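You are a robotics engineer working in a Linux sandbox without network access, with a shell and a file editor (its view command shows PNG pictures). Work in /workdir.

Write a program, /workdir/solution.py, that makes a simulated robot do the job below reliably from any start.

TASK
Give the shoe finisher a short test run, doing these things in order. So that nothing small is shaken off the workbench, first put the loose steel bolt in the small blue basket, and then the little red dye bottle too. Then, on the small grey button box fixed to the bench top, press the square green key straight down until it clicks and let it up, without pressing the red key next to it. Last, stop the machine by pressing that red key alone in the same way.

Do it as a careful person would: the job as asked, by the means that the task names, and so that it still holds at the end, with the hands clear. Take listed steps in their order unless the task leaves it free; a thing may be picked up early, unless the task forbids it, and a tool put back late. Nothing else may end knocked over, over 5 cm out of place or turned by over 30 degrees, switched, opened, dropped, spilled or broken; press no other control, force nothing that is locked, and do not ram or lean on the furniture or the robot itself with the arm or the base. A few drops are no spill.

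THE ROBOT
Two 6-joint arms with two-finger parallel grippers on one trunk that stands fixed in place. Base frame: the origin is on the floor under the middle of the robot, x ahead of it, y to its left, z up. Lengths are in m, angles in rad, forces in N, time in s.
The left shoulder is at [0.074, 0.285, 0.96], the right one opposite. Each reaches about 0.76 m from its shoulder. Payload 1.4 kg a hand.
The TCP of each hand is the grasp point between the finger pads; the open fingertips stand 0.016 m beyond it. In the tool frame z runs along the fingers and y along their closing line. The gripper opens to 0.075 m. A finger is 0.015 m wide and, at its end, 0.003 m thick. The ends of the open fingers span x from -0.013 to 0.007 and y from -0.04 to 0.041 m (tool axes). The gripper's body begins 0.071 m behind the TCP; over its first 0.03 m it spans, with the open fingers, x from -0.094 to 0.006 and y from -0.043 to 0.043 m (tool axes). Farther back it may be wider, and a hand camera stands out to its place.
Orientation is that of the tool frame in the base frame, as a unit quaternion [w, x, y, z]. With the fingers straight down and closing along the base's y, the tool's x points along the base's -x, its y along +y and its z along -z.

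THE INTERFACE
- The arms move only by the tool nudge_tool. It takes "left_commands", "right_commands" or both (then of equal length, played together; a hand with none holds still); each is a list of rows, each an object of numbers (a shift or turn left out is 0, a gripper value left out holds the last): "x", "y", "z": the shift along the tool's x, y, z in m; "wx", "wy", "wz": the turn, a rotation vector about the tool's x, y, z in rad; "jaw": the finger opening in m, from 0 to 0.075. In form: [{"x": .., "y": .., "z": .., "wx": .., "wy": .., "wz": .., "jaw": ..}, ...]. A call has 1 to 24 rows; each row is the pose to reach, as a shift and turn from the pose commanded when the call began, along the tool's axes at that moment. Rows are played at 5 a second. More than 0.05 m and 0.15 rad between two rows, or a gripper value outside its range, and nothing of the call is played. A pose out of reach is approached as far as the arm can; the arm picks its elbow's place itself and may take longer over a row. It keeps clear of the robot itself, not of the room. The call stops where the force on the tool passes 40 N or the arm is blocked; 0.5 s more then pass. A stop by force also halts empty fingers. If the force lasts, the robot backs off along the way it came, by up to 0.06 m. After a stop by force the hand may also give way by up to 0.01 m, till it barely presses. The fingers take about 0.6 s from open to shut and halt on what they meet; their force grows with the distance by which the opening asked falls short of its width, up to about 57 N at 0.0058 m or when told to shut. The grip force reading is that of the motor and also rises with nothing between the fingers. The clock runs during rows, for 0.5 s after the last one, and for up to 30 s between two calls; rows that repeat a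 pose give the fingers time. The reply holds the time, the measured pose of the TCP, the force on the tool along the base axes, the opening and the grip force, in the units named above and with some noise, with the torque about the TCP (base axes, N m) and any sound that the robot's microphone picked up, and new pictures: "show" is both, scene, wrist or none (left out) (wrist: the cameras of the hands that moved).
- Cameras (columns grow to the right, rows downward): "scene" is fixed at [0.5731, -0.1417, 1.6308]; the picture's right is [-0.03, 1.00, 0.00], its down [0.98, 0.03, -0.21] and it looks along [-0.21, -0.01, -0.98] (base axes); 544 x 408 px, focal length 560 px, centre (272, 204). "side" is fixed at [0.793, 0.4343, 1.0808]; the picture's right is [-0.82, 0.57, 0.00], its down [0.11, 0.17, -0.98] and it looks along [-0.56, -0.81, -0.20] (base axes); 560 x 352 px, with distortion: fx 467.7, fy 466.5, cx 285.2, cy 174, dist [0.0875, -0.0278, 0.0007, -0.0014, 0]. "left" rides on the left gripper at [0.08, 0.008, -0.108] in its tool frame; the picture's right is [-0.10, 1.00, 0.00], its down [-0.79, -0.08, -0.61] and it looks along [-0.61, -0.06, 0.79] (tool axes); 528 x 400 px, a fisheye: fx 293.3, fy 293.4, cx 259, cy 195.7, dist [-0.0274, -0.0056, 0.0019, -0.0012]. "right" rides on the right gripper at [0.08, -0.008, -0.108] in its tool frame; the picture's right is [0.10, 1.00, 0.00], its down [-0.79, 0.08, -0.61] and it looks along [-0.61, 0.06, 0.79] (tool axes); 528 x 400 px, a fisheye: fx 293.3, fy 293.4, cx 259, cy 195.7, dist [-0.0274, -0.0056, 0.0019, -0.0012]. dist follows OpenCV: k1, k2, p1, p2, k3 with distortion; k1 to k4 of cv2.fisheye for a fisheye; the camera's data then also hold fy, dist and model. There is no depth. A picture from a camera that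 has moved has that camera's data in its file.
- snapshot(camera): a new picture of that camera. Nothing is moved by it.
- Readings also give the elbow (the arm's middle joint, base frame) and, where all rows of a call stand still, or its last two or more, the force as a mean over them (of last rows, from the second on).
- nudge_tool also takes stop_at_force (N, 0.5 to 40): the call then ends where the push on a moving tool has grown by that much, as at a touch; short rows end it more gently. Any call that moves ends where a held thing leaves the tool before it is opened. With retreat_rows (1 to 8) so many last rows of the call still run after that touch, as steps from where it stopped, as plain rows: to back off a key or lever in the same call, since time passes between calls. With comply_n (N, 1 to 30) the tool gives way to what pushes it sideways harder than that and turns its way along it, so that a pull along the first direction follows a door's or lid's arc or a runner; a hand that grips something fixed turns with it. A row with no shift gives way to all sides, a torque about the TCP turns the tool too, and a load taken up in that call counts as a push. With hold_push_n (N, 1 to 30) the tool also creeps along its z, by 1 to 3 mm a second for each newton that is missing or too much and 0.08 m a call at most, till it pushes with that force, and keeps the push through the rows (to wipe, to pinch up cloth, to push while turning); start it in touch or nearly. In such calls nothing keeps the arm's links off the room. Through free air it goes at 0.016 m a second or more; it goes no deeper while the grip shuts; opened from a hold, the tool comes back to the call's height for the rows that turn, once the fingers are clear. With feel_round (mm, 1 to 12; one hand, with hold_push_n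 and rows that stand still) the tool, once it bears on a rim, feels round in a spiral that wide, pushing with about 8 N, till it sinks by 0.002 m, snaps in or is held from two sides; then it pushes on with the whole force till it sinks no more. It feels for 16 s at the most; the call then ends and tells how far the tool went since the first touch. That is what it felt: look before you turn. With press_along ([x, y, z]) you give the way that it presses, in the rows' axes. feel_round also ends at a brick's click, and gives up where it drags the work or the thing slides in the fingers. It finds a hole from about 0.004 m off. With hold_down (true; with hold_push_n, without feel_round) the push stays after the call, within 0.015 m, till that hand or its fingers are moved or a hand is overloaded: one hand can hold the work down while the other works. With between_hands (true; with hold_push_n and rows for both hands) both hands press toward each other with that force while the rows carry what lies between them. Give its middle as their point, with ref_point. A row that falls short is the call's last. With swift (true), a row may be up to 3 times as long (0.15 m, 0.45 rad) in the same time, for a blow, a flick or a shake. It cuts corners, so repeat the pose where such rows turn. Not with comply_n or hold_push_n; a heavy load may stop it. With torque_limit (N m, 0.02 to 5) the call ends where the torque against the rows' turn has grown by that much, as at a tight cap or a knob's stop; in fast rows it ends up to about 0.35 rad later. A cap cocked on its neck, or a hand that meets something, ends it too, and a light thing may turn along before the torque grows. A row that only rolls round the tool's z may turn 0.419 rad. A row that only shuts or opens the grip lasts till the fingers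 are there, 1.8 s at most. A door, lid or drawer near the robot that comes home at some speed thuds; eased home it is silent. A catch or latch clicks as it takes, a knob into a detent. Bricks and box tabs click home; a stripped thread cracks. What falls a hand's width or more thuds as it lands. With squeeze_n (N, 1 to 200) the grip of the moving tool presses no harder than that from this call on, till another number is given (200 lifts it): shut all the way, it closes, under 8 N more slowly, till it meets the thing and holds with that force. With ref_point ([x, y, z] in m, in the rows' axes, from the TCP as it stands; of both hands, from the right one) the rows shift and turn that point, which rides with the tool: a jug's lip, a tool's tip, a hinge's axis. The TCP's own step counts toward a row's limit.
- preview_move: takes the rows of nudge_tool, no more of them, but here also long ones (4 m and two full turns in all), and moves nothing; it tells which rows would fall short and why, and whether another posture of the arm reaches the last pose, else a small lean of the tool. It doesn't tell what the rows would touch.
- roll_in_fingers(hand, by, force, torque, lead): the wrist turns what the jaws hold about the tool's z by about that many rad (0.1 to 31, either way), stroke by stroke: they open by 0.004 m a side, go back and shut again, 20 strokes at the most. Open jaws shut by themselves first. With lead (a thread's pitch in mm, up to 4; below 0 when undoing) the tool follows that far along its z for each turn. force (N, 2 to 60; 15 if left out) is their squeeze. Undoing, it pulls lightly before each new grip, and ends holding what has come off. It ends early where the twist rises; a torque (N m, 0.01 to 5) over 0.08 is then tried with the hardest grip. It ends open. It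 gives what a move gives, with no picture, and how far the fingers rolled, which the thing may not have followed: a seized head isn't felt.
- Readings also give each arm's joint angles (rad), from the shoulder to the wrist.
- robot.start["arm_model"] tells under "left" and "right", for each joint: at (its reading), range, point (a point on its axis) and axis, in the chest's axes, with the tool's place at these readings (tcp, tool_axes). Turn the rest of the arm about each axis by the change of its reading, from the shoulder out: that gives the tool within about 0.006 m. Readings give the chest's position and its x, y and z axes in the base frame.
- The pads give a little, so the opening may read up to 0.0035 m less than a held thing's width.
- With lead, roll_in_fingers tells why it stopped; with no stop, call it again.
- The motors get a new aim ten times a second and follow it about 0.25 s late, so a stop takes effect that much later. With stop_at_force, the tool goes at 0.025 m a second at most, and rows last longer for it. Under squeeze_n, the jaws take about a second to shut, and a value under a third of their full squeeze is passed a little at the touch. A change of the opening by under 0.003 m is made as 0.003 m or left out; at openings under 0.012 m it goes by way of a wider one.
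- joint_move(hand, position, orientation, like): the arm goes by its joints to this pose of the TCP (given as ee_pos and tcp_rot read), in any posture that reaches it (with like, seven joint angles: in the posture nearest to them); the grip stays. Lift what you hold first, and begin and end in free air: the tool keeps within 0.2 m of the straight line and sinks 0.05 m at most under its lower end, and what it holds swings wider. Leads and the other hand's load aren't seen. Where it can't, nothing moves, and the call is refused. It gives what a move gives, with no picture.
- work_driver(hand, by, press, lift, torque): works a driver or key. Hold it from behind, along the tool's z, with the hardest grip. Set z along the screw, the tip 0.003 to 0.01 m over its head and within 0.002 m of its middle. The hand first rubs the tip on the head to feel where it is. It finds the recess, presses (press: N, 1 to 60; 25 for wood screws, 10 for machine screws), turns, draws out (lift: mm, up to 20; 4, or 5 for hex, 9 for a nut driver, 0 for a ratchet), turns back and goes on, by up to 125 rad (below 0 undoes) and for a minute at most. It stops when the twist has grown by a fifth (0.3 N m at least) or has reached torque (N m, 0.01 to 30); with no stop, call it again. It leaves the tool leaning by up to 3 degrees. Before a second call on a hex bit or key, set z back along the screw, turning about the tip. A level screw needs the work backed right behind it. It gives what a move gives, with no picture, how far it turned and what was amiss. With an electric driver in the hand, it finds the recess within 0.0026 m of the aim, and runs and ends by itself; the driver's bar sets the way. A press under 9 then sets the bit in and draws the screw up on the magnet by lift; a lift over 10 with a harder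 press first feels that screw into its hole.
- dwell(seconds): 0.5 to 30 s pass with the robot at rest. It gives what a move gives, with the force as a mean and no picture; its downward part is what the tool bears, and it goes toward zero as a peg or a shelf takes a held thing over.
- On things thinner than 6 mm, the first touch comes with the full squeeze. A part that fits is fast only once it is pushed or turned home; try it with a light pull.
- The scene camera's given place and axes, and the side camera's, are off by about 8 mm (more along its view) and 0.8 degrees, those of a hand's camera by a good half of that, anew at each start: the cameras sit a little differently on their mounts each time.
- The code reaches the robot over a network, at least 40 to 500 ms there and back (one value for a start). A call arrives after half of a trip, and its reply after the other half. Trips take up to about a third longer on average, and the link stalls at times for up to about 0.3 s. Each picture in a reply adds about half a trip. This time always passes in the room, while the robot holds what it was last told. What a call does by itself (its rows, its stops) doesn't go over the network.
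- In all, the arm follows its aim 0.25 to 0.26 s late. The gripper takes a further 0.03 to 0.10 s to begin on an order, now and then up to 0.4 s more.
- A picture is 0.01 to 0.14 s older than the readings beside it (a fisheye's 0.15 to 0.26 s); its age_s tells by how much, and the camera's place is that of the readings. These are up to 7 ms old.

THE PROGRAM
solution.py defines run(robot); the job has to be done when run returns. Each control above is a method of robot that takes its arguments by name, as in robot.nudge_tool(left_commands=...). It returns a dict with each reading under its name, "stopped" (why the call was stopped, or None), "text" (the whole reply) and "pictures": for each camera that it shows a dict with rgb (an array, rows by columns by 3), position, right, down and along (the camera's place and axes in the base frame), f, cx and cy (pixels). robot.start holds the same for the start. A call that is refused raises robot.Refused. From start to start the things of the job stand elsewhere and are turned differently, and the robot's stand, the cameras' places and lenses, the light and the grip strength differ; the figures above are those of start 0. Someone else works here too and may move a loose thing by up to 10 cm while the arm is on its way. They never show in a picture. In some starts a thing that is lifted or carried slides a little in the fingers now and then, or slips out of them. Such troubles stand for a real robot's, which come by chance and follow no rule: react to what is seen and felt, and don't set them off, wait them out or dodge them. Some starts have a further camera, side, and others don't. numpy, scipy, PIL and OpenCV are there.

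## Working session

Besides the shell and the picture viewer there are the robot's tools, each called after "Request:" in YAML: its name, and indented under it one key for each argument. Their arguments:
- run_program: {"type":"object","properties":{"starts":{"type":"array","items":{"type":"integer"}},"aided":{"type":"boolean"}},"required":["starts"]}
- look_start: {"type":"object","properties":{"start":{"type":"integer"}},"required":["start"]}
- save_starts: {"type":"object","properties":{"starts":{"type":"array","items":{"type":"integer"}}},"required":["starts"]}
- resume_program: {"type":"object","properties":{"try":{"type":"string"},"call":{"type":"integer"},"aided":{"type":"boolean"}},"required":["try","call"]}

Start 0 reads:
t: 0.0
left_ee_pos: [0.2703, 0.0254, 1.0078]
left_tcp_rot: [-0.002, 0.002, 1.0, -0.004]
left_wrist_force: [0.3, 0.4, -0.4]
left_torque: [0.0, 0.01, 0.01]
left_finger_gap: 0.0751
left_grip_force: 0.0
left_joint angles: [0.82, 0.41, 0.0, 1.218, 1.508, 1.562, 0.817]
left_elbow: [0.145, 0.208, 1.202]
right_ee_pos: [0.2807, -0.1808, 1.0063]
right_tcp_rot: [0.001, 0.001, 1.0, 0.003]
right_wrist_force: [0.3, -0.5, 0.2]
right_torque: [0.01, -0.01, 0.02]
right_finger_gap: 0.0751
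right_grip_force: 0.1
right_joint angles: [0.421, 0.068, 0.0, 1.651, 1.419, 1.566, 0.422]
right_elbow: [0.0949, -0.284, 1.2229]
chest position: [-0.0, 0.0, 0.96]
chest axes: [[1.0, 0.0004, 0.0], [-0.0004, 1.0, 0.0], [0.0, 0.0, 1.0]]
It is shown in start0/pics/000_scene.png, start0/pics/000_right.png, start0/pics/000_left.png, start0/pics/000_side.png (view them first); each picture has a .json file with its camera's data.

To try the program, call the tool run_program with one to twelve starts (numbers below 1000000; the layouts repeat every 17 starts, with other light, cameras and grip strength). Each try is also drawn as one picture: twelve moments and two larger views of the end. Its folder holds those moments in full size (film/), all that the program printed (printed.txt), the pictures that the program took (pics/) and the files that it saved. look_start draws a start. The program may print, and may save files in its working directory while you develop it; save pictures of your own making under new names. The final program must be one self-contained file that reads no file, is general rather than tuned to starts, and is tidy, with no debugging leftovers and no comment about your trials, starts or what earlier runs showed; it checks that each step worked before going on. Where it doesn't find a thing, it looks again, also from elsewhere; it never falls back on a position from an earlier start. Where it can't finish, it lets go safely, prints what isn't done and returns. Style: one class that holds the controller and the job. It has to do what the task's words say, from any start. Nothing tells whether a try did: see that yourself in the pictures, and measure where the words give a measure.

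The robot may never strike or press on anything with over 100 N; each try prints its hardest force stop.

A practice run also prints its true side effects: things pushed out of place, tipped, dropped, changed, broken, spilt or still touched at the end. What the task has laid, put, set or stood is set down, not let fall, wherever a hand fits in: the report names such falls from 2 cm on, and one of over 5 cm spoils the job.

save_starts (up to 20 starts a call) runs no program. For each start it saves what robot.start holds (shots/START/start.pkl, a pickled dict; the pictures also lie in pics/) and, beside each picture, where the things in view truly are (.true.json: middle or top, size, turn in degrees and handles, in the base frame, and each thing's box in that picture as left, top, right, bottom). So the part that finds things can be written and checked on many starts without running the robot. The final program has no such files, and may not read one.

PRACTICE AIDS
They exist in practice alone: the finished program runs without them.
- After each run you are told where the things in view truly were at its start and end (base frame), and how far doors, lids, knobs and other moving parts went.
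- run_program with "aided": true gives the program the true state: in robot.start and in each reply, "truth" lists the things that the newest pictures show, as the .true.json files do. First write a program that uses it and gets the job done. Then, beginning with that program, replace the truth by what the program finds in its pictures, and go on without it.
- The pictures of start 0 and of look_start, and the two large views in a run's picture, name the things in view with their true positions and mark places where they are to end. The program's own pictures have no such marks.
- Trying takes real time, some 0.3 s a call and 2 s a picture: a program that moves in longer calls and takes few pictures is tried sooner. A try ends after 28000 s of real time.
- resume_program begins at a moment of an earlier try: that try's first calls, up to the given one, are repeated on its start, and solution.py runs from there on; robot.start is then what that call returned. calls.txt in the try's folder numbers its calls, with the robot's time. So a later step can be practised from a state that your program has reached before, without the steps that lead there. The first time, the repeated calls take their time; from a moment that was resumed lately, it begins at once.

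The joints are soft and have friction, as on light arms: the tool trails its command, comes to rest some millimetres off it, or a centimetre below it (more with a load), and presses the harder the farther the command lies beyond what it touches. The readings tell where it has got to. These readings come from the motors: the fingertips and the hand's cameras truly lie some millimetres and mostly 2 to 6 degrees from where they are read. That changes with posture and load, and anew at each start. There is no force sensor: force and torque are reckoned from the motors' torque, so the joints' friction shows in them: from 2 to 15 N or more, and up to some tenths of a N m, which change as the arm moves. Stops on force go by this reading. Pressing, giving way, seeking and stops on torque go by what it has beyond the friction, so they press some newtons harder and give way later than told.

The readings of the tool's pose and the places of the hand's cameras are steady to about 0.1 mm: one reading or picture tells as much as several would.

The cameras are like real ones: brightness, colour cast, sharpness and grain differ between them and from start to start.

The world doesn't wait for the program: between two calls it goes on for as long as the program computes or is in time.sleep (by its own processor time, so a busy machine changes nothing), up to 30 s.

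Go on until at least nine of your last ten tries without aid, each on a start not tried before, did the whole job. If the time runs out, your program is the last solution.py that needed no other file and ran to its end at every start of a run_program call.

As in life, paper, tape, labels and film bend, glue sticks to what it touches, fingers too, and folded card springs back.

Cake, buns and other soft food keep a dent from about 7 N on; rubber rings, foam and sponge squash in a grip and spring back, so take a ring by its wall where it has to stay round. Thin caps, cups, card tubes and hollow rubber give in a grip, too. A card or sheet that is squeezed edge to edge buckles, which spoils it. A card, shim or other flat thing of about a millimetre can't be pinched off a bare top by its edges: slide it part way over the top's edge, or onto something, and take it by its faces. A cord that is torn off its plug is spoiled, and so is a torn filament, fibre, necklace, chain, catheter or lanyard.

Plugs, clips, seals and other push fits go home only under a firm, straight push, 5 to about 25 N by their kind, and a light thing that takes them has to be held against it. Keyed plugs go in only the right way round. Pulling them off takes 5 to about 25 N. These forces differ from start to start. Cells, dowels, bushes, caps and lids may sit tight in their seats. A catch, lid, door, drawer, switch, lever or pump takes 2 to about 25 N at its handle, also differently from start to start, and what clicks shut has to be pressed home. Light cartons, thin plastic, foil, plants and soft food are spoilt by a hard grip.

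```bash
cd /workdir; ls -laR . | head -60; cat start0/pics/*.json; nproc; free -g; python3 -V
```

```text
.:
total 16
drwxr-xr-x  4 agent agent 4096 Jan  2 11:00 .
drwxr-xr-x 22 root  root  4096 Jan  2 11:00 ..
drwxr-xr-x  2 agent agent 4096 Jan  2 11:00 pics
drwxr-xr-x  3 agent agent 4096 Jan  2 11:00 start0

./pics:
total 8
drwxr-xr-x 2 agent agent 4096 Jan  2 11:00 .
drwxr-xr-x 4 agent agent 4096 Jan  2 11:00 ..

./start0:
total 12
drwxr-xr-x 3 agent agent 4096 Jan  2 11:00 .
drwxr-xr-x 4 agent agent 4096 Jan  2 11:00 ..
drwxr-xr-x 2 agent agent 4096 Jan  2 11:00 pics

./start0/pics:
total 1252
drwxr-xr-x 2 agent agent   4096 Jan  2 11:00 .
drwxr-xr-x 3 agent agent   4096 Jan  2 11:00 ..
-rw-r--r-- 1 agent agent    278 Jan  1  1970 000_left.json
-rw-r--r-- 1 agent agent 298499 Jan  1  1970 000_left.png
-rw-r--r-- 1 agent agent    277 Jan  1  1970 000_right.json
-rw-r--r-- 1 agent agent 322405 Jan  1  1970 000_right.png
-rw-r--r-- 1 agent agent    199 Jan  1  1970 000_scene.json
-rw-r--r-- 1 agent agent 367426 Jan  1  1970 000_scene.png
-rw-r--r-- 1 agent agent    276 Jan  1  1970 000_side.json
-rw-r--r-- 1 agent agent 265566 Jan  1  1970 000_side.png
{"position": [0.1907, 0.0338, 1.1159], "right": [0.1012, 0.9948, -0.0108], "down": [0.7881, -0.0736, 0.6112], "along": [0.6073, -0.0703, -0.7914], "f": 293.3, "cx": 259.0, "cy": 195.7, "fy": 293.4, "dist": [-0.0274, -0.0056, 0.0019, -0.0012], "model": "fisheye", "age_s": 0.161}{"position": [0.1999, -0.1895, 1.1149], "right": [-0.0965, 0.9954, 0.0054], "down": [0.7859, 0.0729, 0.6139], "along": [0.6107, 0.0634, -0.7893], "f": 293.3, "cx": 259.0, "cy": 195.7, "fy": 293.4, "dist": [-0.0274, -0.0056, 0.0019, -0.0012], "model": "fisheye", "age_s": 0.207}{"position": [0.5731, -0.1417, 1.6308], "right": [-0.0273, 0.9996, 0.0],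 "down": [0.9767, 0.0267, -0.2128], "along": [-0.2128, -0.0058, -0.9771], "f": 560.5, "cx": 272.0, "cy": 204.0, "age_s": 0.033}{"position": [0.793, 0.4343, 1.0808], "right": [-0.8225, 0.5688, 0.0], "down": [0.1145, 0.1656, -0.9795], "along": [-0.5571, -0.8057, -0.2013], "f": 467.7, "cx": 285.2, "cy": 174.0, "fy": 466.5, "dist": [0.0875, -0.0278, 0.0007, -0.0014, 0], "model": "radial", "age_s": 0.028}2
               total        used        free      shared  buff/cache   available
Mem:               3           0           3           0           0           3
Swap:              0           0           0
Python 3.13.15
```

View /workdir/start0/pics/000_scene.png

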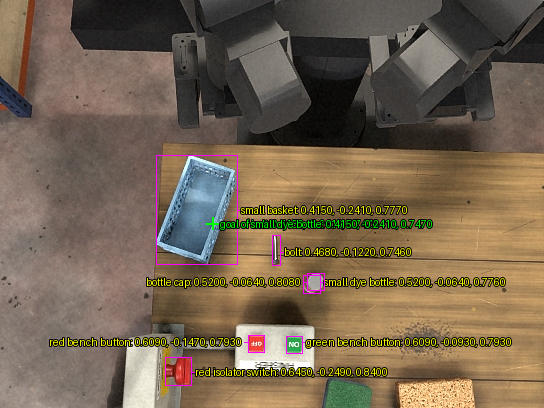

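View /workdir/start0/pics/000_right.png

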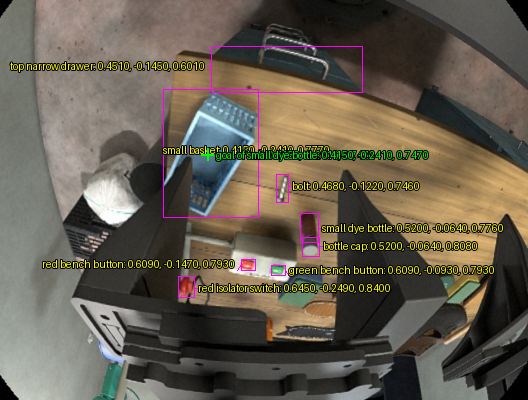

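View /workdir/start0/pics/000_left.png

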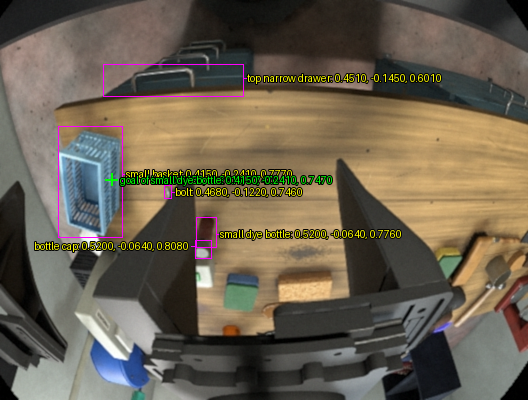

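View /workdir/start0/pics/000_side.png

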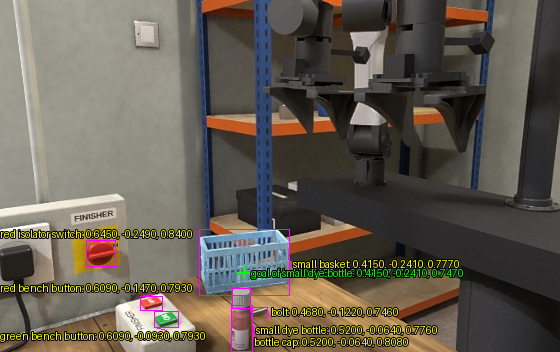

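Request:
save_starts:
  starts: [0,1,2,3,4,5,6,7,8,9,10,11,12,13,14,15,16,17,18,19]

```text
shots/0: start.pkl, pics/000_scene.true.json, pics/000_right.true.json, pics/000_left.true.json, pics/000_side.true.json
shots/1: start.pkl, pics/000_scene.true.json, pics/000_right.true.json, pics/000_left.true.json, pics/000_side.true.json
shots/2: start.pkl, pics/000_scene.true.json, pics/000_right.true.json, pics/000_left.true.json, pics/000_side.true.json
shots/3: start.pkl, pics/000_scene.true.json, pics/000_right.true.json, pics/000_left.true.json, pics/000_side.true.json
shots/4: start.pkl, pics/000_scene.true.json, pics/000_right.true.json, pics/000_left.true.json, pics/000_side.true.json
shots/5: start.pkl, pics/000_scene.true.json, pics/000_right.true.json, pics/000_left.true.json, pics/000_side.true.json
shots/6: start.pkl, pics/000_scene.true.json, pics/000_right.true.json, pics/000_left.true.json, pics/000_side.true.json
shots/7: start.pkl, pics/000_scene.true.json, pics/000_right.true.json, pics/000_left.true.json, pics/000_side.true.json
shots/8: start.pkl, pics/000_scene.true.json, pics/000_right.true.json, pics/000_left.true.json, pics/000_side.true.json
shots/9: start.pkl, pics/000_scene.true.json, pics/000_right.true.json, pics/000_left.true.json, pics/000_side.true.json
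shots/10: start.pkl, pics/000_scene.true.json, pics/000_right.true.json, pics/000_left.true.json, pics/000_side.true.json
shots/11: start.pkl, pics/000_scene.true.json, pics/000_right.true.json, pics/000_left.true.json, pics/000_side.true.json
shots/12: start.pkl, pics/000_scene.true.json, pics/000_right.true.json, pics/000_left.true.json, pics/000_side.true.json
shots/13: start.pkl, pics/000_scene.true.json, pics/000_right.true.json, pics/000_left.true.json, pics/000_side.true.json
shots/14: start.pkl, pics/000_scene.true.json, pics/000_right.true.json, pics/000_left.true.json, pics/000_side.true.json
shots/15: start.pkl, pics/000_scene.true.json, pics/000_right.true.json, pics/000_left.true.json, pics/000_side.true.json
shots/16: start.pkl, pics/000_scene.true.json, pics/000_right.true.json, pics/000_left.true.json, pics/000_side.true.json
shots/17: start.pkl, pics/000_scene.true.json, pics/000_right.true.json, pics/000_left.true.json, pics/000_side.true.json
shots/18: start.pkl, pics/000_scene.true.json, pics/000_right.true.json, pics/000_left.true.json, pics/000_side.true.json
shots/19: start.pkl, pics/000_scene.true.json, pics/000_right.true.json, pics/000_left.true.json, pics/000_side.true.json
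```

```bash
cd /workdir; ls -R shots/0; cat shots/0/pics/*.true.json; python3 -c "
import pickle
s=pickle.load(open('shots/0/start.pkl','rb'))
for k,v in s.items():
    if k=='pictures':
        for c,p in v.items(): print(c,{a:(b if a!='rgb' else b.shape) for a,b in p.items()})
    else: print(k,repr(v))
"; pip list 2>/dev/null
```

```text
shots/0:
pics
start.pkl

shots/0/pics:
000_left.json
000_left.png
000_left.true.json
000_right.json
000_right.png
000_right.true.json
000_scene.json
000_scene.png
000_scene.true.json
000_side.json
000_side.png
000_side.true.json
{"time_s": 0.0, "things": [{"name": "bolt", "centre": [0.468, -0.122, 0.746], "size": [0.014, 0.046, 0.014], "yaw": 93.0, "tilt": 4, "foot_top_z": [0.737, 0.754], "box": [164, 185, 171, 198]}, {"name": "small basket", "centre": [0.415, -0.241, 0.777], "size": [0.072, 0.14, 0.075], "yaw": -107.0, "tilt": 0, "foot_top_z": [0.74, 0.815], "box": [58, 126, 122, 237]}, {"name": "small dye bottle", "centre": [0.52, -0.064, 0.776], "size": [0.026, 0.026, 0.073], "yaw": 90.0, "tilt": 0, "foot_top_z": [0.74, 0.813], "box": [196, 217, 216, 247]}, {"name": "green bench button", "centre": [0.609, -0.093, 0.793], "moves": "slides", "axis": [0.0, 0.0, -1.0], "now": -0.0, "shut_open": [0.0, 0.005]}, {"name": "red bench button", "centre": [0.609, -0.147, 0.793], "moves": "slides", "axis": [0.0, 0.0, -1.0], "now": -0.0, "shut_open": [0.0, 0.005]}, {"name": "bottle cap", "centre": [0.52, -0.064, 0.808], "size": [0.024, 0.024, 0.017], "yaw": 90.0, "tilt": 0, "foot_top_z": [0.799, 0.816], "box": [195, 240, 211, 258]}, {"name": "red isolator switch", "centre": [0.645, -0.249, 0.84], "handles": [[0.645, -0.247, 0.84]], "moves": "turns", "axis": [0.0, -1.0, 0.0], "pivot": [0.645, -0.266, 0.84], "now": 90.0, "shut_open": [0.0, 90.0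]}, {"name": "top narrow drawer", "centre": [0.451, -0.145, 0.601], "handles": [[0.282, -0.145, 0.626]], "moves": "slides", "axis": [-1.0, 0.0, 0.0], "now": 0.0, "shut_open": [0.0, 0.27], "box": [103, 64, 243, 96]}]}{"time_s": 0.0, "things": [{"name": "bolt", "centre": [0.468, -0.122, 0.746], "size": [0.014, 0.046, 0.014], "yaw": 93.0, "tilt": 4, "foot_top_z": [0.737, 0.754], "box": [276, 174, 288, 202]}, {"name": "small basket", "centre": [0.415, -0.241, 0.777], "size": [0.072, 0.14, 0.075], "yaw": -107.0, "tilt": 0, "foot_top_z": [0.74, 0.815], "box": [163, 89, 258, 217]}, {"name": "small dye bottle", "centre": [0.52, -0.064, 0.776], "size": [0.026, 0.026, 0.073], "yaw": 90.0, "tilt": 0, "foot_top_z": [0.74, 0.813], "box": [300, 213, 318, 242]}, {"name": "green bench button", "centre": [0.609, -0.093, 0.793], "moves": "slides", "axis": [0.0, 0.0, -1.0], "now": -0.0, "shut_open": [0.0, 0.005], "box": [271, 265, 285, 275]}, {"name": "red bench button", "centre": [0.609, -0.147, 0.793], "moves": "slides", "axis": [0.0, 0.0, -1.0], "now": -0.0, "shut_open": [0.0, 0.005], "box": [241, 259, 255, 270]}, {"name": "bottle cap", "centre": [0.52, -0.064, 0.808], "size": [0.024, 0.024, 0.017], "yaw": 90.0, "tilt": 0, "foot_top_z": [0.799, 0.816], "box": [302, 237, 319, 256]}, {"name": "red isolator switch", "centre": [0.645, -0.249, 0.84], "handles": [[0.645, -0.247, 0.84]], "moves": "turns", "axis": [0.0, -1.0, 0.0], "pivot": [0.645, -0.266, 0.84], "now": 90.0, "shut_open": [0.0, 90.0], "box": [178, 276, 194, 297]}, {"name": "top narrow drawer", "centre": [0.451, -0.145, 0.601], "handles": [[0.282, -0.145, 0.626]], "moves": "slides", "axis": [-1.0, 0.0, 0.0], "now": 0.0, "shut_open": [0.0, 0.27], "box": [211, 46, 362, 92]}]}{"time_s": 0.0, "things": [{"name": "bolt", "centre": [0.468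, -0.122, 0.746], "size": [0.014, 0.046, 0.014], "yaw": 93.0, "tilt": 4, "foot_top_z": [0.737, 0.754], "box": [272, 235, 280, 265]}, {"name": "small basket", "centre": [0.415, -0.241, 0.777], "size": [0.072, 0.14, 0.075], "yaw": -107.0, "tilt": 0, "foot_top_z": [0.74, 0.815], "box": [156, 155, 237, 264]}, {"name": "small dye bottle", "centre": [0.52, -0.064, 0.776], "size": [0.026, 0.026, 0.073], "yaw": 90.0, "tilt": 0, "foot_top_z": [0.74, 0.813], "box": [303, 275, 320, 293]}, {"name": "green bench button", "centre": [0.609, -0.093, 0.793], "moves": "slides", "axis": [0.0, 0.0, -1.0], "now": -0.0, "shut_open": [0.0, 0.005], "box": [286, 336, 302, 353]}, {"name": "red bench button", "centre": [0.609, -0.147, 0.793], "moves": "slides", "axis": [0.0, 0.0, -1.0], "now": -0.0, "shut_open": [0.0, 0.005], "box": [248, 335, 264, 352]}, {"name": "bottle cap", "centre": [0.52, -0.064, 0.808], "size": [0.024, 0.024, 0.017], "yaw": 90.0, "tilt": 0, "foot_top_z": [0.799, 0.816], "box": [307, 273, 324, 290]}, {"name": "red isolator switch", "centre": [0.645, -0.249, 0.84], "handles": [[0.645, -0.247, 0.84]], "moves": "turns", "axis": [0.0, -1.0, 0.0], "pivot": [0.645, -0.266, 0.84], "now": 90.0, "shut_open": [0.0, 90.0], "box": [165, 357, 191, 385]}, {"name": "top narrow drawer", "centre": [0.451, -0.145, 0.601], "handles": [[0.282, -0.145, 0.626]], "moves": "slides", "axis": [-1.0, 0.0, 0.0], "now": 0.0, "shut_open": [0.0, 0.27]}]}{"time_s": 0.0, "things": [{"name": "bolt", "centre": [0.468, -0.122, 0.746], "size": [0.014, 0.046, 0.014], "yaw": 93.0, "tilt": 4, "foot_top_z": [0.737, 0.754], "box": [251, 307, 267, 317]}, {"name": "small basket", "centre": [0.415, -0.241, 0.777], "size": [0.072, 0.14, 0.075], "yaw": -107.0, "tilt": 0, "foot_top_z": [0.74, 0.815], "box": [199, 229, 289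, 295]}, {"name": "small dye bottle", "centre": [0.52, -0.064, 0.776], "size": [0.026, 0.026, 0.073], "yaw": 90.0, "tilt": 0, "foot_top_z": [0.74, 0.813], "box": [231, 305, 252, 351]}, {"name": "green bench button", "centre": [0.609, -0.093, 0.793], "moves": "slides", "axis": [0.0, 0.0, -1.0], "now": -0.0, "shut_open": [0.0, 0.005], "box": [154, 311, 178, 327]}, {"name": "red bench button", "centre": [0.609, -0.147, 0.793], "moves": "slides", "axis": [0.0, 0.0, -1.0], "now": -0.0, "shut_open": [0.0, 0.005], "box": [140, 296, 162, 310]}, {"name": "bottle cap", "centre": [0.52, -0.064, 0.808], "size": [0.024, 0.024, 0.017], "yaw": 90.0, "tilt": 0, "foot_top_z": [0.799, 0.816], "box": [232, 288, 250, 308]}, {"name": "red isolator switch", "centre": [0.645, -0.249, 0.84], "handles": [[0.645, -0.247, 0.84]], "moves": "turns", "axis": [0.0, -1.0, 0.0], "pivot": [0.645, -0.266, 0.84], "now": 90.0, "shut_open": [0.0, 90.0], "box": [86, 240, 115, 266]}, {"name": "top narrow drawer", "centre": [0.451, -0.145, 0.601], "handles": [[0.282, -0.145, 0.626]], "moves": "slides", "axis": [-1.0, 0.0, 0.0], "now": 0.0, "shut_open": [0.0, 0.27]}]}stopped None
text 't: 0.0\nleft_ee_pos: [0.2703, 0.0254, 1.0078]\nleft_tcp_rot: [-0.002, 0.002, 1.0, -0.004]\nleft_wrist_force: [0.3, 0.4, -0.4]\nleft_torque: [0.0, 0.01, 0.01]\nleft_finger_gap: 0.0751\nleft_grip_force: 0.0\nleft_joint angles: [0.82, 0.41, 0.0, 1.218, 1.508, 1.562, 0.817]\nleft_elbow: [0.145, 0.208, 1.202]\nright_ee_pos: [0.2807, -0.1808, 1.0063]\nright_tcp_rot: [0.001, 0.001, 1.0, 0.003]\nright_wrist_force: [0.3, -0.5, 0.2]\nright_torque: [0.01, -0.01, 0.02]\nright_finger_gap: 0.0751\nright_grip_force: 0.1\nright_joint angles: [0.421, 0.068, 0.0, 1.651, 1.419, 1.566, 0.422]\nright_elbow: [0.0949, -0.284, 1.2229]\nchest position: [-0.0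, 0.0, 0.96]\nchest axes: [[1.0, 0.0004, 0.0], [-0.0004, 1.0, 0.0], [0.0, 0.0, 1.0]]'
t 0.0
left_ee_pos [0.2703, 0.0254, 1.0078]
left_tcp_rot [-0.002, 0.002, 1.0, -0.004]
left_wrist_force [0.3, 0.4, -0.4]
left_torque [0.0, 0.01, 0.01]
left_finger_gap 0.0751
left_grip_force 0.0
left_joint angles [0.82, 0.41, 0.0, 1.218, 1.508, 1.562, 0.817]
left_elbow [0.145, 0.208, 1.202]
right_ee_pos [0.2807, -0.1808, 1.0063]
right_tcp_rot [0.001, 0.001, 1.0, 0.003]
right_wrist_force [0.3, -0.5, 0.2]
right_torque [0.01, -0.01, 0.02]
right_finger_gap 0.0751
right_grip_force 0.1
right_joint angles [0.421, 0.068, 0.0, 1.651, 1.419, 1.566, 0.422]
right_elbow [0.0949, -0.284, 1.2229]
chest position [-0.0, 0.0, 0.96]
chest axes [[1.0, 0.0004, 0.0], [-0.0004, 1.0, 0.0], [0.0, 0.0, 1.0]]
scene {'position': array([ 0.5731, -0.1417,  1.6308]), 'right': array([-0.0273,  0.9996,  0.    ]), 'down': array([ 0.9767,  0.0267, -0.2128]), 'along': array([-0.2128, -0.0058, -0.9771]), 'f': 560.5, 'cx': 272.0, 'cy': 204.0, 'age_s': 0.033, 'rgb': (408, 544, 3)}
right {'position': array([ 0.1999, -0.1895,  1.1149]), 'right': array([-0.0965,  0.9954,  0.0054]), 'down': array([0.7859, 0.0729, 0.6139]), 'along': array([ 0.6107,  0.0634, -0.7893]), 'f': 293.3, 'cx': 259.0, 'cy': 195.7, 'fy': 293.4, 'dist': array([-0.0274, -0.0056,  0.0019, -0.0012]), 'model': 'fisheye', 'age_s': 0.207, 'rgb': (400, 528, 3)}
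left {'position': array([0.1907, 0.0338, 1.1159]), 'right': array([ 0.1012,  0.9948, -0.0108]), 'down': array([ 0.7881, -0.0736,  0.6112]), 'along': array([ 0.6073, -0.0703, -0.7914]), 'f': 293.3, 'cx': 259.0, 'cy': 195.7, 'fy': 293.4, 'dist': array([-0.0274, -0.0056,  0.0019, -0.0012]), 'model': 'fisheye', 'age_s': 0.161, 'rgb': (400, 528, 3)}
side {'position': array([0.793 , 0.4343, 1.0808]), 'right': array([-0.8225,  0.5688,  0.    ]), 'down': array([ 0.1145,  0.1656, -0.9795]), 'along': array([-0.5571, -0.8057, -0.2013]), 'f': 467.7, 'cx': 285.2, 'cy': 174.0, 'fy': 466.5, 'dist': array([ 0.0875, -0.0278,  0.0007, -0.0014,  0.    ]), 'model': 'radial', 'age_s': 0.028, 'rgb': (352, 560, 3)}
arm_model {'left': {'at': [0.82083, 0.41068, 0.0, 1.21754, 1.50866, 1.56207, 0.81612], 'range': [[-2.58309, 3.01942], [-1.53589, 2.05949], [0.0, 0.0], [0.03491, 3.05433], [-1.53589, 1.53589], [0.03491, 3.10669], [-2.05949, 2.05949]], 'point': [[0.06, 0.3, -0.0409], [0.0736, 0.2853, 0.0], [0.0736, 0.2853, 0.0], [0.1455, 0.2082, 0.242], [0.3145, 0.0267, 0.2879], [0.3417, -0.0024, 0.2141], [0.3147, 0.0262, 0.1786]], 'axis': [[0.0, 0.0, -1.0], [0.7317, 0.6816, 0.0], [0.0, 0.0, 0.0], [0.7317, 0.6816, 0.0], [0.7317, 0.6816, 0.0], [0.6816, -0.7317, 0.0047], [0.0031, 0.0093, 1.0]], 'slides': [False, False, False, False, False, False, False], 'tcp': [0.2703, 0.0252, 0.0477], 'tool_axes': [[-1.0, 0.0046, 0.0031], [0.0046, 0.9999, -0.0093], [-0.0031, -0.0093, -1.0]]}, 'right': {'at': [0.41993, 0.06859, 0.0, 1.65056, 1.41878, 1.56521, 0.42167], 'range': [[-2.58309, 3.01942], [-1.53589, 2.05949], [0.0, 0.0], [0.03491, 3.05433], [-1.53589, 1.53589], [0.03491, 3.10669], [-2.05949, 2.05949]], 'point': [[0.06, -0.3, -0.0409], [0.0783, -0.2918, 0.0], [0.0783, -0.2918, 0.0], [0.0948, -0.2844, 0.2634],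 [0.3241, -0.182, 0.2865], [0.3605, -0.1658, 0.2126], [0.3244, -0.1817, 0.1772]], 'axis': [[0.0, 0.0, 1.0], [-0.4077, 0.9131, 0.0], [0.0, 0.0, 0.0], [-0.4077, 0.9131, 0.0], [-0.4077, 0.9131, 0.0], [-0.9131, -0.4077, -0.0036], [0.0009, 0.0066, -1.0]], 'slides': [False, False, False, False, False, False, False], 'tcp': [0.2806, -0.1808, 0.0462], 'tool_axes': [[-1.0, 0.0018, -0.0009], [0.0018, 1.0, 0.0066], [0.0009, 0.0066, -1.0]]}}
```

```bash
cd /workdir; mkdir -p dev view; cat > dev/sum.py <<'E'
import json,pickle,glob,numpy as np
from PIL import Image
for s in range(20):
    d=pickle.load(open(f'shots/{s}/start.pkl','rb'))
    th={}
    for f in glob.glob(f'shots/{s}/pics/*.true.json'):
        for t in json.load(open(f))['things']: th[t['name']]=t
    print(s,list(d['pictures']),d['left_ee_pos'],d['right_ee_pos'],d['chest position'],d['pictures']['scene']['position'],d['pictures']['scene']['f'],d['pictures']['scene']['along'])
    for n,t in th.items():
        print('    ',n,t['centre'],t.get('size'),t.get('yaw'),t.get('tilt'),t.get('foot_top_z'),t.get('axis'),t.get('shut_open'))
for cam in ['scene','right','left','side']:
  for part in range(2):
    ims=[]
    for s in range(part*9,part*9+9):
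        d=pickle.load(open(f'shots/{s}/start.pkl','rb'))
        if cam in d['pictures']: ims.append(d['pictures'][cam]['rgb'])
    h,w=ims[0].shape[:2]
    M=np.zeros((3*h,3*w,3),np.uint8)
    for i,im in enumerate(ims): M[i//3*h:i//3*h+h,i%3*w:i%3*w+w]=im
    Image.fromarray(M).save(f'view/{cam}_{part}.png')
E
python3 dev/sum.py
```

```text
0 ['scene', 'right', 'left', 'side'] [0.2703, 0.0254, 1.0078] [0.2807, -0.1808, 1.0063] [-0.0, 0.0, 0.96] [ 0.5731 -0.1417  1.6308] 560.5 [-0.2128 -0.0058 -0.9771]
     bolt [0.468, -0.122, 0.746] [0.014, 0.046, 0.014] 93.0 4 [0.737, 0.754] None None
     small basket [0.415, -0.241, 0.777] [0.072, 0.14, 0.075] -107.0 0 [0.74, 0.815] None None
     small dye bottle [0.52, -0.064, 0.776] [0.026, 0.026, 0.073] 90.0 0 [0.74, 0.813] None None
     green bench button [0.609, -0.093, 0.793] None None None None [0.0, 0.0, -1.0] [0.0, 0.005]
     red bench button [0.609, -0.147, 0.793] None None None None [0.0, 0.0, -1.0] [0.0, 0.005]
     bottle cap [0.52, -0.064, 0.808] [0.024, 0.024, 0.017] 90.0 0 [0.799, 0.816] None None
     red isolator switch [0.645, -0.249, 0.84] None None None None [0.0, -1.0, 0.0] [0.0, 90.0]
     top narrow drawer [0.451, -0.145, 0.601] None None None None [-1.0, 0.0, 0.0] [0.0, 0.27]
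1 ['scene', 'right', 'left', 'side'] [0.2652, 0.0582, 1.0072] [0.2981, -0.1463, 1.0064] [0.0002, 0.0002, 0.9599] [ 0.4526 -0.1712  1.6646] 540.3 [-0.1413  0.1561 -0.9776]
     bolt [0.448, -0.034, 0.746] [0.014, 0.046, 0.014] -47.0 4 [0.737, 0.754] None None
     small basket [0.381, -0.169, 0.777] [0.072, 0.14, 0.075] -13.0 0 [0.74, 0.815] None None
     small dye bottle [0.449, 0.08, 0.776] [0.026, 0.026, 0.073] 90.0 0 [0.74, 0.813] None None
     green bench button [0.609, -0.043, 0.793] None None None None [0.0, 0.0, -1.0] [0.0, 0.005]
     red bench button [0.609, -0.097, 0.793] None None None None [0.0, 0.0, -1.0] [0.0, 0.005]
     bottle cap [0.449, 0.08, 0.808] [0.024, 0.024, 0.017] 90.0 0 [0.799, 0.816] None None
     red isolator switch [0.645, -0.199, 0.84] None None None None [0.0, -1.0, 0.0] [0.0, 90.0]
     top narrow drawer [0.451, -0.095, 0.601] None None None None [-1.0, 0.0, 0.0] [0.0, 0.27]
2 ['scene', 'right', 'left', 'side'] [0.2319, 0.4947, 1.005] [0.2649, -0.0586, 1.0066] [0.0, -0.0001, 0.9601] [0.3265 0.4015 1.704 ] 560.5 [ 0.0625 -0.4179 -0.9063]
     bolt [0.522, 0.212, 0.746] [0.014, 0.046, 0.014] -54.0 4 [0.737, 0.754] None None
     small basket [0.46, 0.112, 0.777] [0.072, 0.14, 0.075] -107.0 0 [0.74, 0.815] None None
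     small dye bottle [0.47, 0.26, 0.776] [0.026, 0.026, 0.073] 90.0 0 [0.74, 0.813] None None
     green bench button [0.559, -0.043, 0.793] None None None None [0.0, 0.0, -1.0] [0.0, 0.005]
     red bench button [0.559, -0.097, 0.793] None None None None [0.0, 0.0, -1.0] [0.0, 0.005]
     bottle cap [0.47, 0.26, 0.808] [0.024, 0.024, 0.017] 90.0 0 [0.799, 0.816] None None
     red isolator switch [0.595, -0.199, 0.84] None None None None [0.0, -1.0, 0.0] [0.0, 90.0]
     top narrow drawer [0.401, -0.095, 0.601] None None None None [-1.0, 0.0, 0.0] [0.0, 0.27]
     horsehair shoe brush [0.588, 0.578, 0.76] [0.16, 0.05, 0.04] -180.0 0 [0.74, 0.78] None None
     scouring sponge [0.605, 0.495, 0.756] None None None None None None
     polish tin lid [0.595, 0.39, 0.756] [0.09, 0.09, 0.01] -90.0 0 [0.751, 0.761] None None
3 ['scene', 'right', 'left', 'side'] [0.262, 0.0728, 1.007] [0.2871, -0.1671, 1.0283] [-0.0, -0.0001, 0.96] [ 0.4403 -0.1093  1.6677] 560.5 [-0.088   0.1045 -0.9906]
     bolt [0.488, -0.12, 0.746] [0.014, 0.046, 0.014] -44.0 4 [0.737, 0.754] None None
     small basket [0.379, -0.093, 0.777] [0.072, 0.14, 0.075] 98.0 0 [0.74, 0.815] None None
     small dye bottle [0.52, 0.056, 0.776] [0.026, 0.026, 0.073] 90.0 0 [0.74, 0.813] None None
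     green bench button [0.609, 0.007, 0.793] None None None None [0.0, 0.0, -1.0] [0.0, 0.005]
     red bench button [0.609, -0.047, 0.793] None None None None [0.0, 0.0, -1.0] [0.0, 0.005]
     bottle cap [0.52, 0.056, 0.808] [0.024, 0.024, 0.017] 90.0 0 [0.799, 0.816] None None
     red isolator switch [0.645, -0.149, 0.84] None None None None [0.0, -1.0, 0.0] [0.0, 90.0]
4 ['scene', 'right', 'left', 'side'] [0.2691, 0.4573, 1.0046] [0.2555, -0.0939, 1.0067] [0.0, 0.0, 0.96] [ 0.5181 -0.1401  1.7091] 543.5 [-0.1041  0.1864 -0.9769]
     bolt [0.472, 0.147, 0.746] [0.014, 0.046, 0.014] 20.0 4 [0.737, 0.754] None None
     small basket [0.421, -0.147, 0.777] [0.072, 0.14, 0.075] -121.0 0 [0.74, 0.815] None None
     small dye bottle [0.52, 0.157, 0.776] [0.026, 0.026, 0.073] 90.0 0 [0.74, 0.813] None None
     green bench button [0.609, -0.093, 0.793] None None None None [0.0, 0.0, -1.0] [0.0, 0.005]
     red bench button [0.609, -0.147, 0.793] None None None None [0.0, 0.0, -1.0] [0.0, 0.005]
     bottle cap [0.52, 0.157, 0.808] [0.024, 0.024, 0.017] 90.0 0 [0.799, 0.816] None None
     horsehair shoe brush [0.638, 0.528, 0.76] [0.16, 0.05, 0.04] -180.0 0 [0.74, 0.78] None None
5 ['scene', 'right', 'left', 'side'] [0.2698, 0.0281, 1.0076] [0.3201, -0.2298, 1.0064] [-0.0, -0.0, 0.9601] [ 0.4262 -0.0283  1.6416] 560.5 [-0.0121 -0.13   -0.9914]
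     bolt [0.519, -0.095, 0.746] [0.014, 0.046, 0.014] -40.0 4 [0.737, 0.754] None None
     small basket [0.438, -0.212, 0.777] [0.072, 0.14, 0.075] -114.0 0 [0.74, 0.815] None None
     small dye bottle [0.52, 0.001, 0.776] [0.026, 0.026, 0.073] 90.0 0 [0.74, 0.813] None None
     green bench button [0.609, -0.093, 0.793] None None None None [0.0, 0.0, -1.0] [0.0, 0.005]
     red bench button [0.609, -0.147, 0.793] None None None None [0.0, 0.0, -1.0] [0.0, 0.005]
     bottle cap [0.52, 0.001, 0.808] [0.024, 0.024, 0.017] 90.0 0 [0.799, 0.816] None None
     red isolator switch [0.645, -0.249, 0.84] None None None None [0.0, -1.0, 0.0] [0.0, 90.0]
     top narrow drawer [0.451, -0.145, 0.601] None None None None [-1.0, 0.0, 0.0] [0.0, 0.27]
6 ['scene', 'right', 'left', 'side'] [0.2867, 0.1677, 1.0053] [0.2552, -0.1008, 1.0059] [0.0, 0.0001, 0.9602] [0.3533 0.0338 1.6757] 400.3 [ 0.117  -0.0083 -0.9931]
     bolt [0.415, 0.071, 0.746] [0.014, 0.046, 0.014] -16.0 4 [0.737, 0.754] None None
     small basket [0.496, -0.108, 0.777] [0.072, 0.14, 0.075] -117.0 0 [0.74, 0.815] None None
     small dye bottle [0.482, 0.13, 0.776] [0.026, 0.026, 0.073] 90.0 0 [0.74, 0.813] None None
     green bench button [0.659, 0.007, 0.793] None None None None [0.0, 0.0, -1.0] [0.0, 0.005]
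     red bench button [0.659, -0.047, 0.793] None None None None [0.0, 0.0, -1.0] [0.0, 0.005]
     bottle cap [0.482, 0.13, 0.808] [0.024, 0.024, 0.017] 90.0 0 [0.799, 0.816] None None
7 ['scene', 'right', 'left', 'side'] [0.3065, 0.1313, 1.0066] [0.2812, -0.1789, 1.0063] [-0.0001, -0.0001, 0.9599] [ 0.2594 -0.0157  1.6591] 443.1 [ 0.1864  0.0154 -0.9823]
     bolt [0.402, 0.023, 0.746] [0.014, 0.046, 0.014] -61.0 4 [0.737, 0.754] None None
     small basket [0.42, -0.125, 0.777] [0.072, 0.14, 0.075] -142.0 0 [0.74, 0.815] None None
     small dye bottle [0.565, 0.08, 0.776] [0.026, 0.026, 0.073] 90.0 0 [0.74, 0.813] None None
     green bench button [0.609, -0.043, 0.793] None None None None [0.0, 0.0, -1.0] [0.0, 0.005]
     red bench button [0.609, -0.097, 0.793] None None None None [0.0, 0.0, -1.0] [0.0, 0.005]
     bottle cap [0.565, 0.08, 0.808] [0.024, 0.024, 0.017] 90.0 0 [0.799, 0.816] None None
     red isolator switch [0.645, -0.199, 0.84] None None None None [0.0, -1.0, 0.0] [0.0, 90.0]
     top narrow drawer [0.451, -0.095, 0.601] None None None None [-1.0, 0.0, 0.0] [0.0, 0.27]
8 ['scene', 'right', 'left', 'side'] [0.3044, 0.2465, 1.0065] [0.2696, -0.0333, 1.0068] [0.0001, -0.0001, 0.96] [0.582  0.1569 1.6709] 548.4 [-0.1934 -0.1258 -0.973 ]
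     bolt [0.402, 0.219, 0.746] [0.014, 0.046, 0.014] 140.0 4 [0.737, 0.754] None None
     small basket [0.544, 0.181, 0.777] [0.072, 0.14, 0.075] 40.0 0 [0.74, 0.815] None None
     small dye bottle [0.52, 0.323, 0.776] [0.026, 0.026, 0.073] 90.0 0 [0.74, 0.813] None None
     green bench button [0.609, 0.007, 0.793] None None None None [0.0, 0.0, -1.0] [0.0, 0.005]
     red bench button [0.609, -0.047, 0.793] None None None None [0.0, 0.0, -1.0] [0.0, 0.005]
     bottle cap [0.52, 0.323, 0.808] [0.024, 0.024, 0.017] 90.0 0 [0.799, 0.816] None None
     red isolator switch [0.645, -0.149, 0.84] None None None None [0.0, -1.0, 0.0] [0.0, 90.0]
     top narrow drawer [0.451, -0.045, 0.601] None None None None [-1.0, 0.0, 0.0] [0.0, 0.27]
9 ['scene', 'right', 'left', 'side'] [0.2835, 0.1737, 1.0061] [0.2639, -0.0658, 1.0061] [0.0002, 0.0, 0.9598] [0.5319 0.071  1.6619] 560.5 [-0.1119 -0.0878 -0.9898]
     bolt [0.479, 0.121, 0.746] [0.014, 0.046, 0.014] 176.0 4 [0.737, 0.754] None None
     small basket [0.516, 0.015, 0.777] [0.072, 0.14, 0.075] -120.0 0 [0.74, 0.815] None None
     small dye bottle [0.52, 0.208, 0.776] [0.026, 0.026, 0.073] 90.0 0 [0.74, 0.813] None None
     green bench button [0.609, -0.043, 0.793] None None None None [0.0, 0.0, -1.0] [0.0, 0.005]
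     red bench button [0.609, -0.097, 0.793] None None None None [0.0, 0.0, -1.0] [0.0, 0.005]
     bottle cap [0.52, 0.208, 0.808] [0.024, 0.024, 0.017] 90.0 0 [0.799, 0.816] None None
     red isolator switch [0.645, -0.199, 0.84] None None None None [0.0, -1.0, 0.0] [0.0, 90.0]
     top narrow drawer [0.451, -0.095, 0.601] None None None None [-1.0, 0.0, 0.0] [0.0, 0.27]
10 ['scene', 'right', 'left', 'side'] [0.2662, 0.457, 1.027] [0.2545, -0.0944, 1.0067] [0.0001, 0.0001, 0.96] [0.1198 0.3415 1.6987] 560.5 [ 0.2248 -0.4651 -0.8562]
     bolt [0.418, 0.082, 0.746] [0.014, 0.046, 0.014] -23.0 4 [0.737, 0.754] None None
     small basket [0.352, -0.122, 0.777] [0.072, 0.14, 0.075] 130.0 0 [0.74, 0.815] None None
     small dye bottle [0.47, 0.124, 0.776] [0.026, 0.026, 0.073] 90.0 0 [0.74, 0.813] None None
     green bench button [0.559, -0.043, 0.793] None None None None [0.0, 0.0, -1.0] [0.0, 0.005]
     red bench button [0.559, -0.097, 0.793] None None None None [0.0, 0.0, -1.0] [0.0, 0.005]
     bottle cap [0.47, 0.124, 0.808] [0.024, 0.024, 0.017] 90.0 0 [0.799, 0.816] None None
     red isolator switch [0.595, -0.199, 0.84] None None None None [0.0, -1.0, 0.0] [0.0, 90.0]
     polish tin lid [0.595, 0.39, 0.756] [0.09, 0.09, 0.01] -90.0 0 [0.751, 0.761] None None
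     top narrow drawer [0.401, -0.095, 0.601] None None None None [-1.0, 0.0, 0.0] [0.0, 0.27]
     horsehair shoe brush [0.588, 0.578, 0.76] [0.16, 0.05, 0.04] -180.0 0 [0.74, 0.78] None None
     scouring sponge [0.605, 0.495, 0.756] None None None None None None
     polish tin [0.595, 0.39, 0.749] [0.082, 0.082, 0.017] -90.0 0 [0.74, 0.757] None None
11 ['scene', 'right', 'left', 'side'] [0.2886, 0.1667, 1.03] [0.2542, -0.0966, 1.0064] [-0.0001, 0.0, 0.9599] [0.5218 0.1521 1.6955] 454.9 [-0.229  -0.2617 -0.9376]
     bolt [0.347, 0.268, 0.746] [0.014, 0.046, 0.014] -93.0 4 [0.737, 0.754] None None
     small basket [0.33, -0.117, 0.777] [0.072, 0.14, 0.075] -119.0 0 [0.74, 0.815] None None
     small dye bottle [0.47, 0.188, 0.776] [0.026, 0.026, 0.073] 90.0 0 [0.74, 0.813] None None
     green bench button [0.559, -0.093, 0.793] None None None None [0.0, 0.0, -1.0] [0.0, 0.005]
     red bench button [0.559, -0.147, 0.793] None None None None [0.0, 0.0, -1.0] [0.0, 0.005]
     bottle cap [0.47, 0.188, 0.808] [0.024, 0.024, 0.017] 90.0 0 [0.799, 0.816] None None
     red isolator switch [0.595, -0.249, 0.84] None None None None [0.0, -1.0, 0.0] [0.0, 90.0]
     top narrow drawer [0.401, -0.145, 0.601] None None None None [-1.0, 0.0, 0.0] [0.0, 0.27]
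     polish tin lid [0.595, 0.34, 0.756] [0.09, 0.09, 0.01] -90.0 0 [0.751, 0.761] None None
     sanding block [0.64, 0.12, 0.755] [0.11, 0.062, 0.03] 95.0 0 [0.74, 0.77] None None
12 ['scene', 'right', 'left', 'side'] [0.2868, 0.1693, 1.0063] [0.2612, -0.0805, 1.0061] [-0.0001, -0.0002, 0.96] [4.8970e-01 7.0000e-04 1.6664e+00] 429.3 [-0.1362  0.1058 -0.985 ]
     bolt [0.418, 0.22, 0.746] [0.014, 0.046, 0.014] -8.0 4 [0.737, 0.754] None None
     small basket [0.408, 0.044, 0.777] [0.072, 0.14, 0.075] -19.0 0 [0.74, 0.815] None None
     small dye bottle [0.47, 0.185, 0.776] [0.026, 0.026, 0.073] 90.0 0 [0.74, 0.813] None None
     green bench button [0.559, -0.043, 0.793] None None None None [0.0, 0.0, -1.0] [0.0, 0.005]
     red bench button [0.559, -0.097, 0.793] None None None None [0.0, 0.0, -1.0] [0.0, 0.005]
     bottle cap [0.47, 0.185, 0.808] [0.024, 0.024, 0.017] 90.0 0 [0.799, 0.816] None None
     red isolator switch [0.595, -0.199, 0.84] None None None None [0.0, -1.0, 0.0] [0.0, 90.0]
     top narrow drawer [0.401, -0.095, 0.601] None None None None [-1.0, 0.0, 0.0] [0.0, 0.27]
     sanding block [0.64, 0.17, 0.755] [0.11, 0.062, 0.03] 95.0 0 [0.74, 0.77] None None
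13 ['scene', 'right', 'left', 'side'] [0.2672, 0.3949, 1.0062] [0.3965, -0.2972, 0.8847] [0.0, 0.0002, 0.9599] [0.1929 0.1166 1.7636] 485.8 [ 0.1705 -0.0467 -0.9843]
     bolt [0.318, 0.186, 0.746] [0.014, 0.046, 0.014] 172.0 4 [0.737, 0.754] None None
     small basket [0.438, 0.074, 0.777] [0.072, 0.14, 0.075] 36.0 0 [0.74, 0.815] None None
     small dye bottle [0.385, 0.35, 0.776] [0.026, 0.026, 0.073] 135.0 0 [0.74, 0.813] None None
     green bench button [0.496, 0.365, 0.793] None None None None [0.0, 0.0, -1.0] [0.0, 0.005]
     red bench button [0.535, 0.327, 0.793] None None None None [0.0, 0.0, -1.0] [0.0, 0.005]
     bottle cap [0.385, 0.35, 0.808] [0.024, 0.024, 0.017] 135.0 0 [0.799, 0.816] None None
     sanding block [0.403, 0.573, 0.755] [0.11, 0.062, 0.03] 140.0 0 [0.74, 0.77] None None
     scouring sponge [0.513, 0.491, 0.756] None None None None None None
     polish tin lid [0.216, 0.697, 0.756] [0.09, 0.09, 0.01] -45.0 0 [0.751, 0.761] None None
     polish tin [0.216, 0.697, 0.749] [0.082, 0.082, 0.017] -45.0 0 [0.74, 0.757] None None
     red isolator switch [0.632, 0.28, 0.84] None None None None [0.71, -0.71, 0.0] [0.0, 90.0]
     sole heel [0.527, 0.618, 0.742] None None None None [-0.74, -0.67, 0.0] [0.0, 50.0]
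     sole waist [0.494, 0.652, 0.742] None None None None [-0.74, -0.67, 0.0] [0.0, 50.0]
     gum sole [0.454, 0.694, 0.742] [0.072, 0.096, 0.004] 132.0 0 [0.74, 0.744] None None
14 ['scene', 'right', 'left', 'side'] [0.3125, 0.2432, 1.0063] [0.2609, -0.0804, 1.0062] [-0.0002, 0.0002, 0.96] [ 0.4597 -0.1461  1.6782] 560.5 [-0.0381  0.3321 -0.9425]
     bolt [0.392, 0.237, 0.746] [0.014, 0.046, 0.014] -15.0 4 [0.737, 0.754] None None
     small basket [0.506, 0.011, 0.777] [0.072, 0.14, 0.075] -34.0 0 [0.74, 0.815] None None
     small dye bottle [0.57, 0.314, 0.776] [0.026, 0.026, 0.073] 90.0 0 [0.74, 0.813] None None
     green bench button [0.659, 0.007, 0.793] None None None None [0.0, 0.0, -1.0] [0.0, 0.005]
     red bench button [0.659, -0.047, 0.793] None None None None [0.0, 0.0, -1.0] [0.0, 0.005]
     bottle cap [0.57, 0.314, 0.808] [0.024, 0.024, 0.017] 90.0 0 [0.799, 0.816] None None
15 ['scene', 'right', 'left', 'side'] [0.2668, 0.0616, 1.0067] [0.2805, -0.1775, 1.0306] [0.0, -0.0001, 0.9601] [ 0.3652 -0.0815  1.6458] 560.5 [ 0.0902  0.0443 -0.9949]
     bolt [0.469, -0.061, 0.746] [0.014, 0.046, 0.014] -18.0 4 [0.737, 0.754] None None
     small basket [0.533, -0.111, 0.777] [0.072, 0.14, 0.075] -1.0 0 [0.74, 0.815] None None
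     small dye bottle [0.485, 0.03, 0.776] [0.026, 0.026, 0.073] 90.0 0 [0.74, 0.813] None None
     green bench button [0.609, -0.093, 0.793] None None None None [0.0, 0.0, -1.0] [0.0, 0.005]
     red bench button [0.609, -0.147, 0.793] None None None None [0.0, 0.0, -1.0] [0.0, 0.005]
     bottle cap [0.485, 0.03, 0.808] [0.024, 0.024, 0.017] 90.0 0 [0.799, 0.816] None None
     red isolator switch [0.645, -0.249, 0.84] None None None None [0.0, -1.0, 0.0] [0.0, 90.0]
16 ['scene', 'right', 'left', 'side'] [0.2995, 0.1445, 1.0272] [0.2547, -0.0997, 1.0058] [-0.0001, 0.0002, 0.96] [ 0.5072 -0.114   1.6537] 467.3 [-0.1793  0.1822 -0.9668]
     bolt [0.328, 0.044, 0.746] [0.014, 0.046, 0.014] 142.0 4 [0.737, 0.754] None None
     small basket [0.457, -0.112, 0.777] [0.072, 0.14, 0.075] 141.0 0 [0.74, 0.815] None None
     small dye bottle [0.513, 0.08, 0.776] [0.026, 0.026, 0.073] 90.0 0 [0.74, 0.813] None None
     green bench button [0.559, -0.043, 0.793] None None None None [0.0, 0.0, -1.0] [0.0, 0.005]
     red bench button [0.559, -0.097, 0.793] None None None None [0.0, 0.0, -1.0] [0.0, 0.005]
     bottle cap [0.513, 0.08, 0.808] [0.024, 0.024, 0.017] 90.0 0 [0.799, 0.816] None None
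     red isolator switch [0.595, -0.199, 0.84] None None None None [0.0, -1.0, 0.0] [0.0, 90.0]
     top narrow drawer [0.401, -0.095, 0.601] None None None None [-1.0, 0.0, 0.0] [0.0, 0.27]
     sanding block [0.64, 0.17, 0.755] [0.11, 0.062, 0.03] 95.0 0 [0.74, 0.77] None None
17 ['scene', 'right', 'left', 'side'] [0.2645, 0.0697, 1.0066] [0.2825, -0.178, 1.0061] [-0.0, -0.0001, 0.96] [0.4405 0.1442 1.6094] 560.5 [-0.0611 -0.4392 -0.8963]
     bolt [0.468, -0.122, 0.746] [0.014, 0.046, 0.014] 93.0 4 [0.737, 0.754] None None
     small basket [0.415, -0.241, 0.777] [0.072, 0.14, 0.075] -107.0 0 [0.74, 0.815] None None
     small dye bottle [0.52, -0.064, 0.776] [0.026, 0.026, 0.073] 90.0 0 [0.74, 0.813] None None
     green bench button [0.609, -0.093, 0.793] None None None None [0.0, 0.0, -1.0] [0.0, 0.005]
     red bench button [0.609, -0.147, 0.793] None None None None [0.0, 0.0, -1.0] [0.0, 0.005]
     bottle cap [0.52, -0.064, 0.808] [0.024, 0.024, 0.017] 90.0 0 [0.799, 0.816] None None
     red isolator switch [0.645, -0.249, 0.84] None None None None [0.0, -1.0, 0.0] [0.0, 90.0]
     top narrow drawer [0.451, -0.145, 0.601] None None None None [-1.0, 0.0, 0.0] [0.0, 0.27]
18 ['scene', 'right', 'left', 'side'] [0.2638, 0.0747, 1.0062] [0.3049, -0.1344, 1.0064] [0.0001, -0.0, 0.9599] [0.5661 0.0823 1.6333] 500.2 [-0.2641 -0.2748 -0.9245]
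     bolt [0.448, -0.034, 0.746] [0.014, 0.046, 0.014] -47.0 4 [0.737, 0.754] None None
     small basket [0.381, -0.169, 0.777] [0.072, 0.14, 0.075] -13.0 0 [0.74, 0.815] None None
     small dye bottle [0.449, 0.08, 0.776] [0.026, 0.026, 0.073] 90.0 0 [0.74, 0.813] None None
     green bench button [0.609, -0.043, 0.793] None None None None [0.0, 0.0, -1.0] [0.0, 0.005]
     red bench button [0.609, -0.097, 0.793] None None None None [0.0, 0.0, -1.0] [0.0, 0.005]
     bottle cap [0.449, 0.08, 0.808] [0.024, 0.024, 0.017] 90.0 0 [0.799, 0.816] None None
     red isolator switch [0.645, -0.199, 0.84] None None None None [0.0, -1.0, 0.0] [0.0, 90.0]
     top narrow drawer [0.451, -0.095, 0.601] None None None None [-1.0, 0.0, 0.0] [0.0, 0.27]
19 ['scene', 'right', 'left', 'side'] [0.2316, 0.4944, 1.005] [0.2664, -0.0525, 1.0064] [-0.0001, -0.0, 0.96] [0.1664 0.1993 1.7083] 534.0 [ 0.317  -0.0019 -0.9484]
     bolt [0.522, 0.213, 0.746] [0.014, 0.046, 0.014] -54.0 4 [0.737, 0.754] None None
     small basket [0.46, 0.112, 0.777] [0.072, 0.14, 0.075] -107.0 0 [0.74, 0.815] None None
     small dye bottle [0.47, 0.26, 0.776] [0.026, 0.026, 0.073] 90.0 0 [0.74, 0.813] None None
     green bench button [0.559, -0.043, 0.793] None None None None [0.0, 0.0, -1.0] [0.0, 0.005]
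     red bench button [0.559, -0.097, 0.793] None None None None [0.0, 0.0, -1.0] [0.0, 0.005]
     bottle cap [0.47, 0.26, 0.808] [0.024, 0.024, 0.017] 90.0 0 [0.799, 0.816] None None
     red isolator switch [0.595, -0.199, 0.84] None None None None [0.0, -1.0, 0.0] [0.0, 90.0]
     top narrow drawer [0.401, -0.095, 0.601] None None None None [-1.0, 0.0, 0.0] [0.0, 0.27]
     horsehair shoe brush [0.588, 0.578, 0.76] [0.16, 0.05, 0.04] -180.0 0 [0.74, 0.78] None None
     scouring sponge [0.605, 0.495, 0.756] None None None None None None
     polish tin lid [0.595, 0.39, 0.756] [0.09, 0.09, 0.01] -90.0 0 [0.751, 0.761] None None
```

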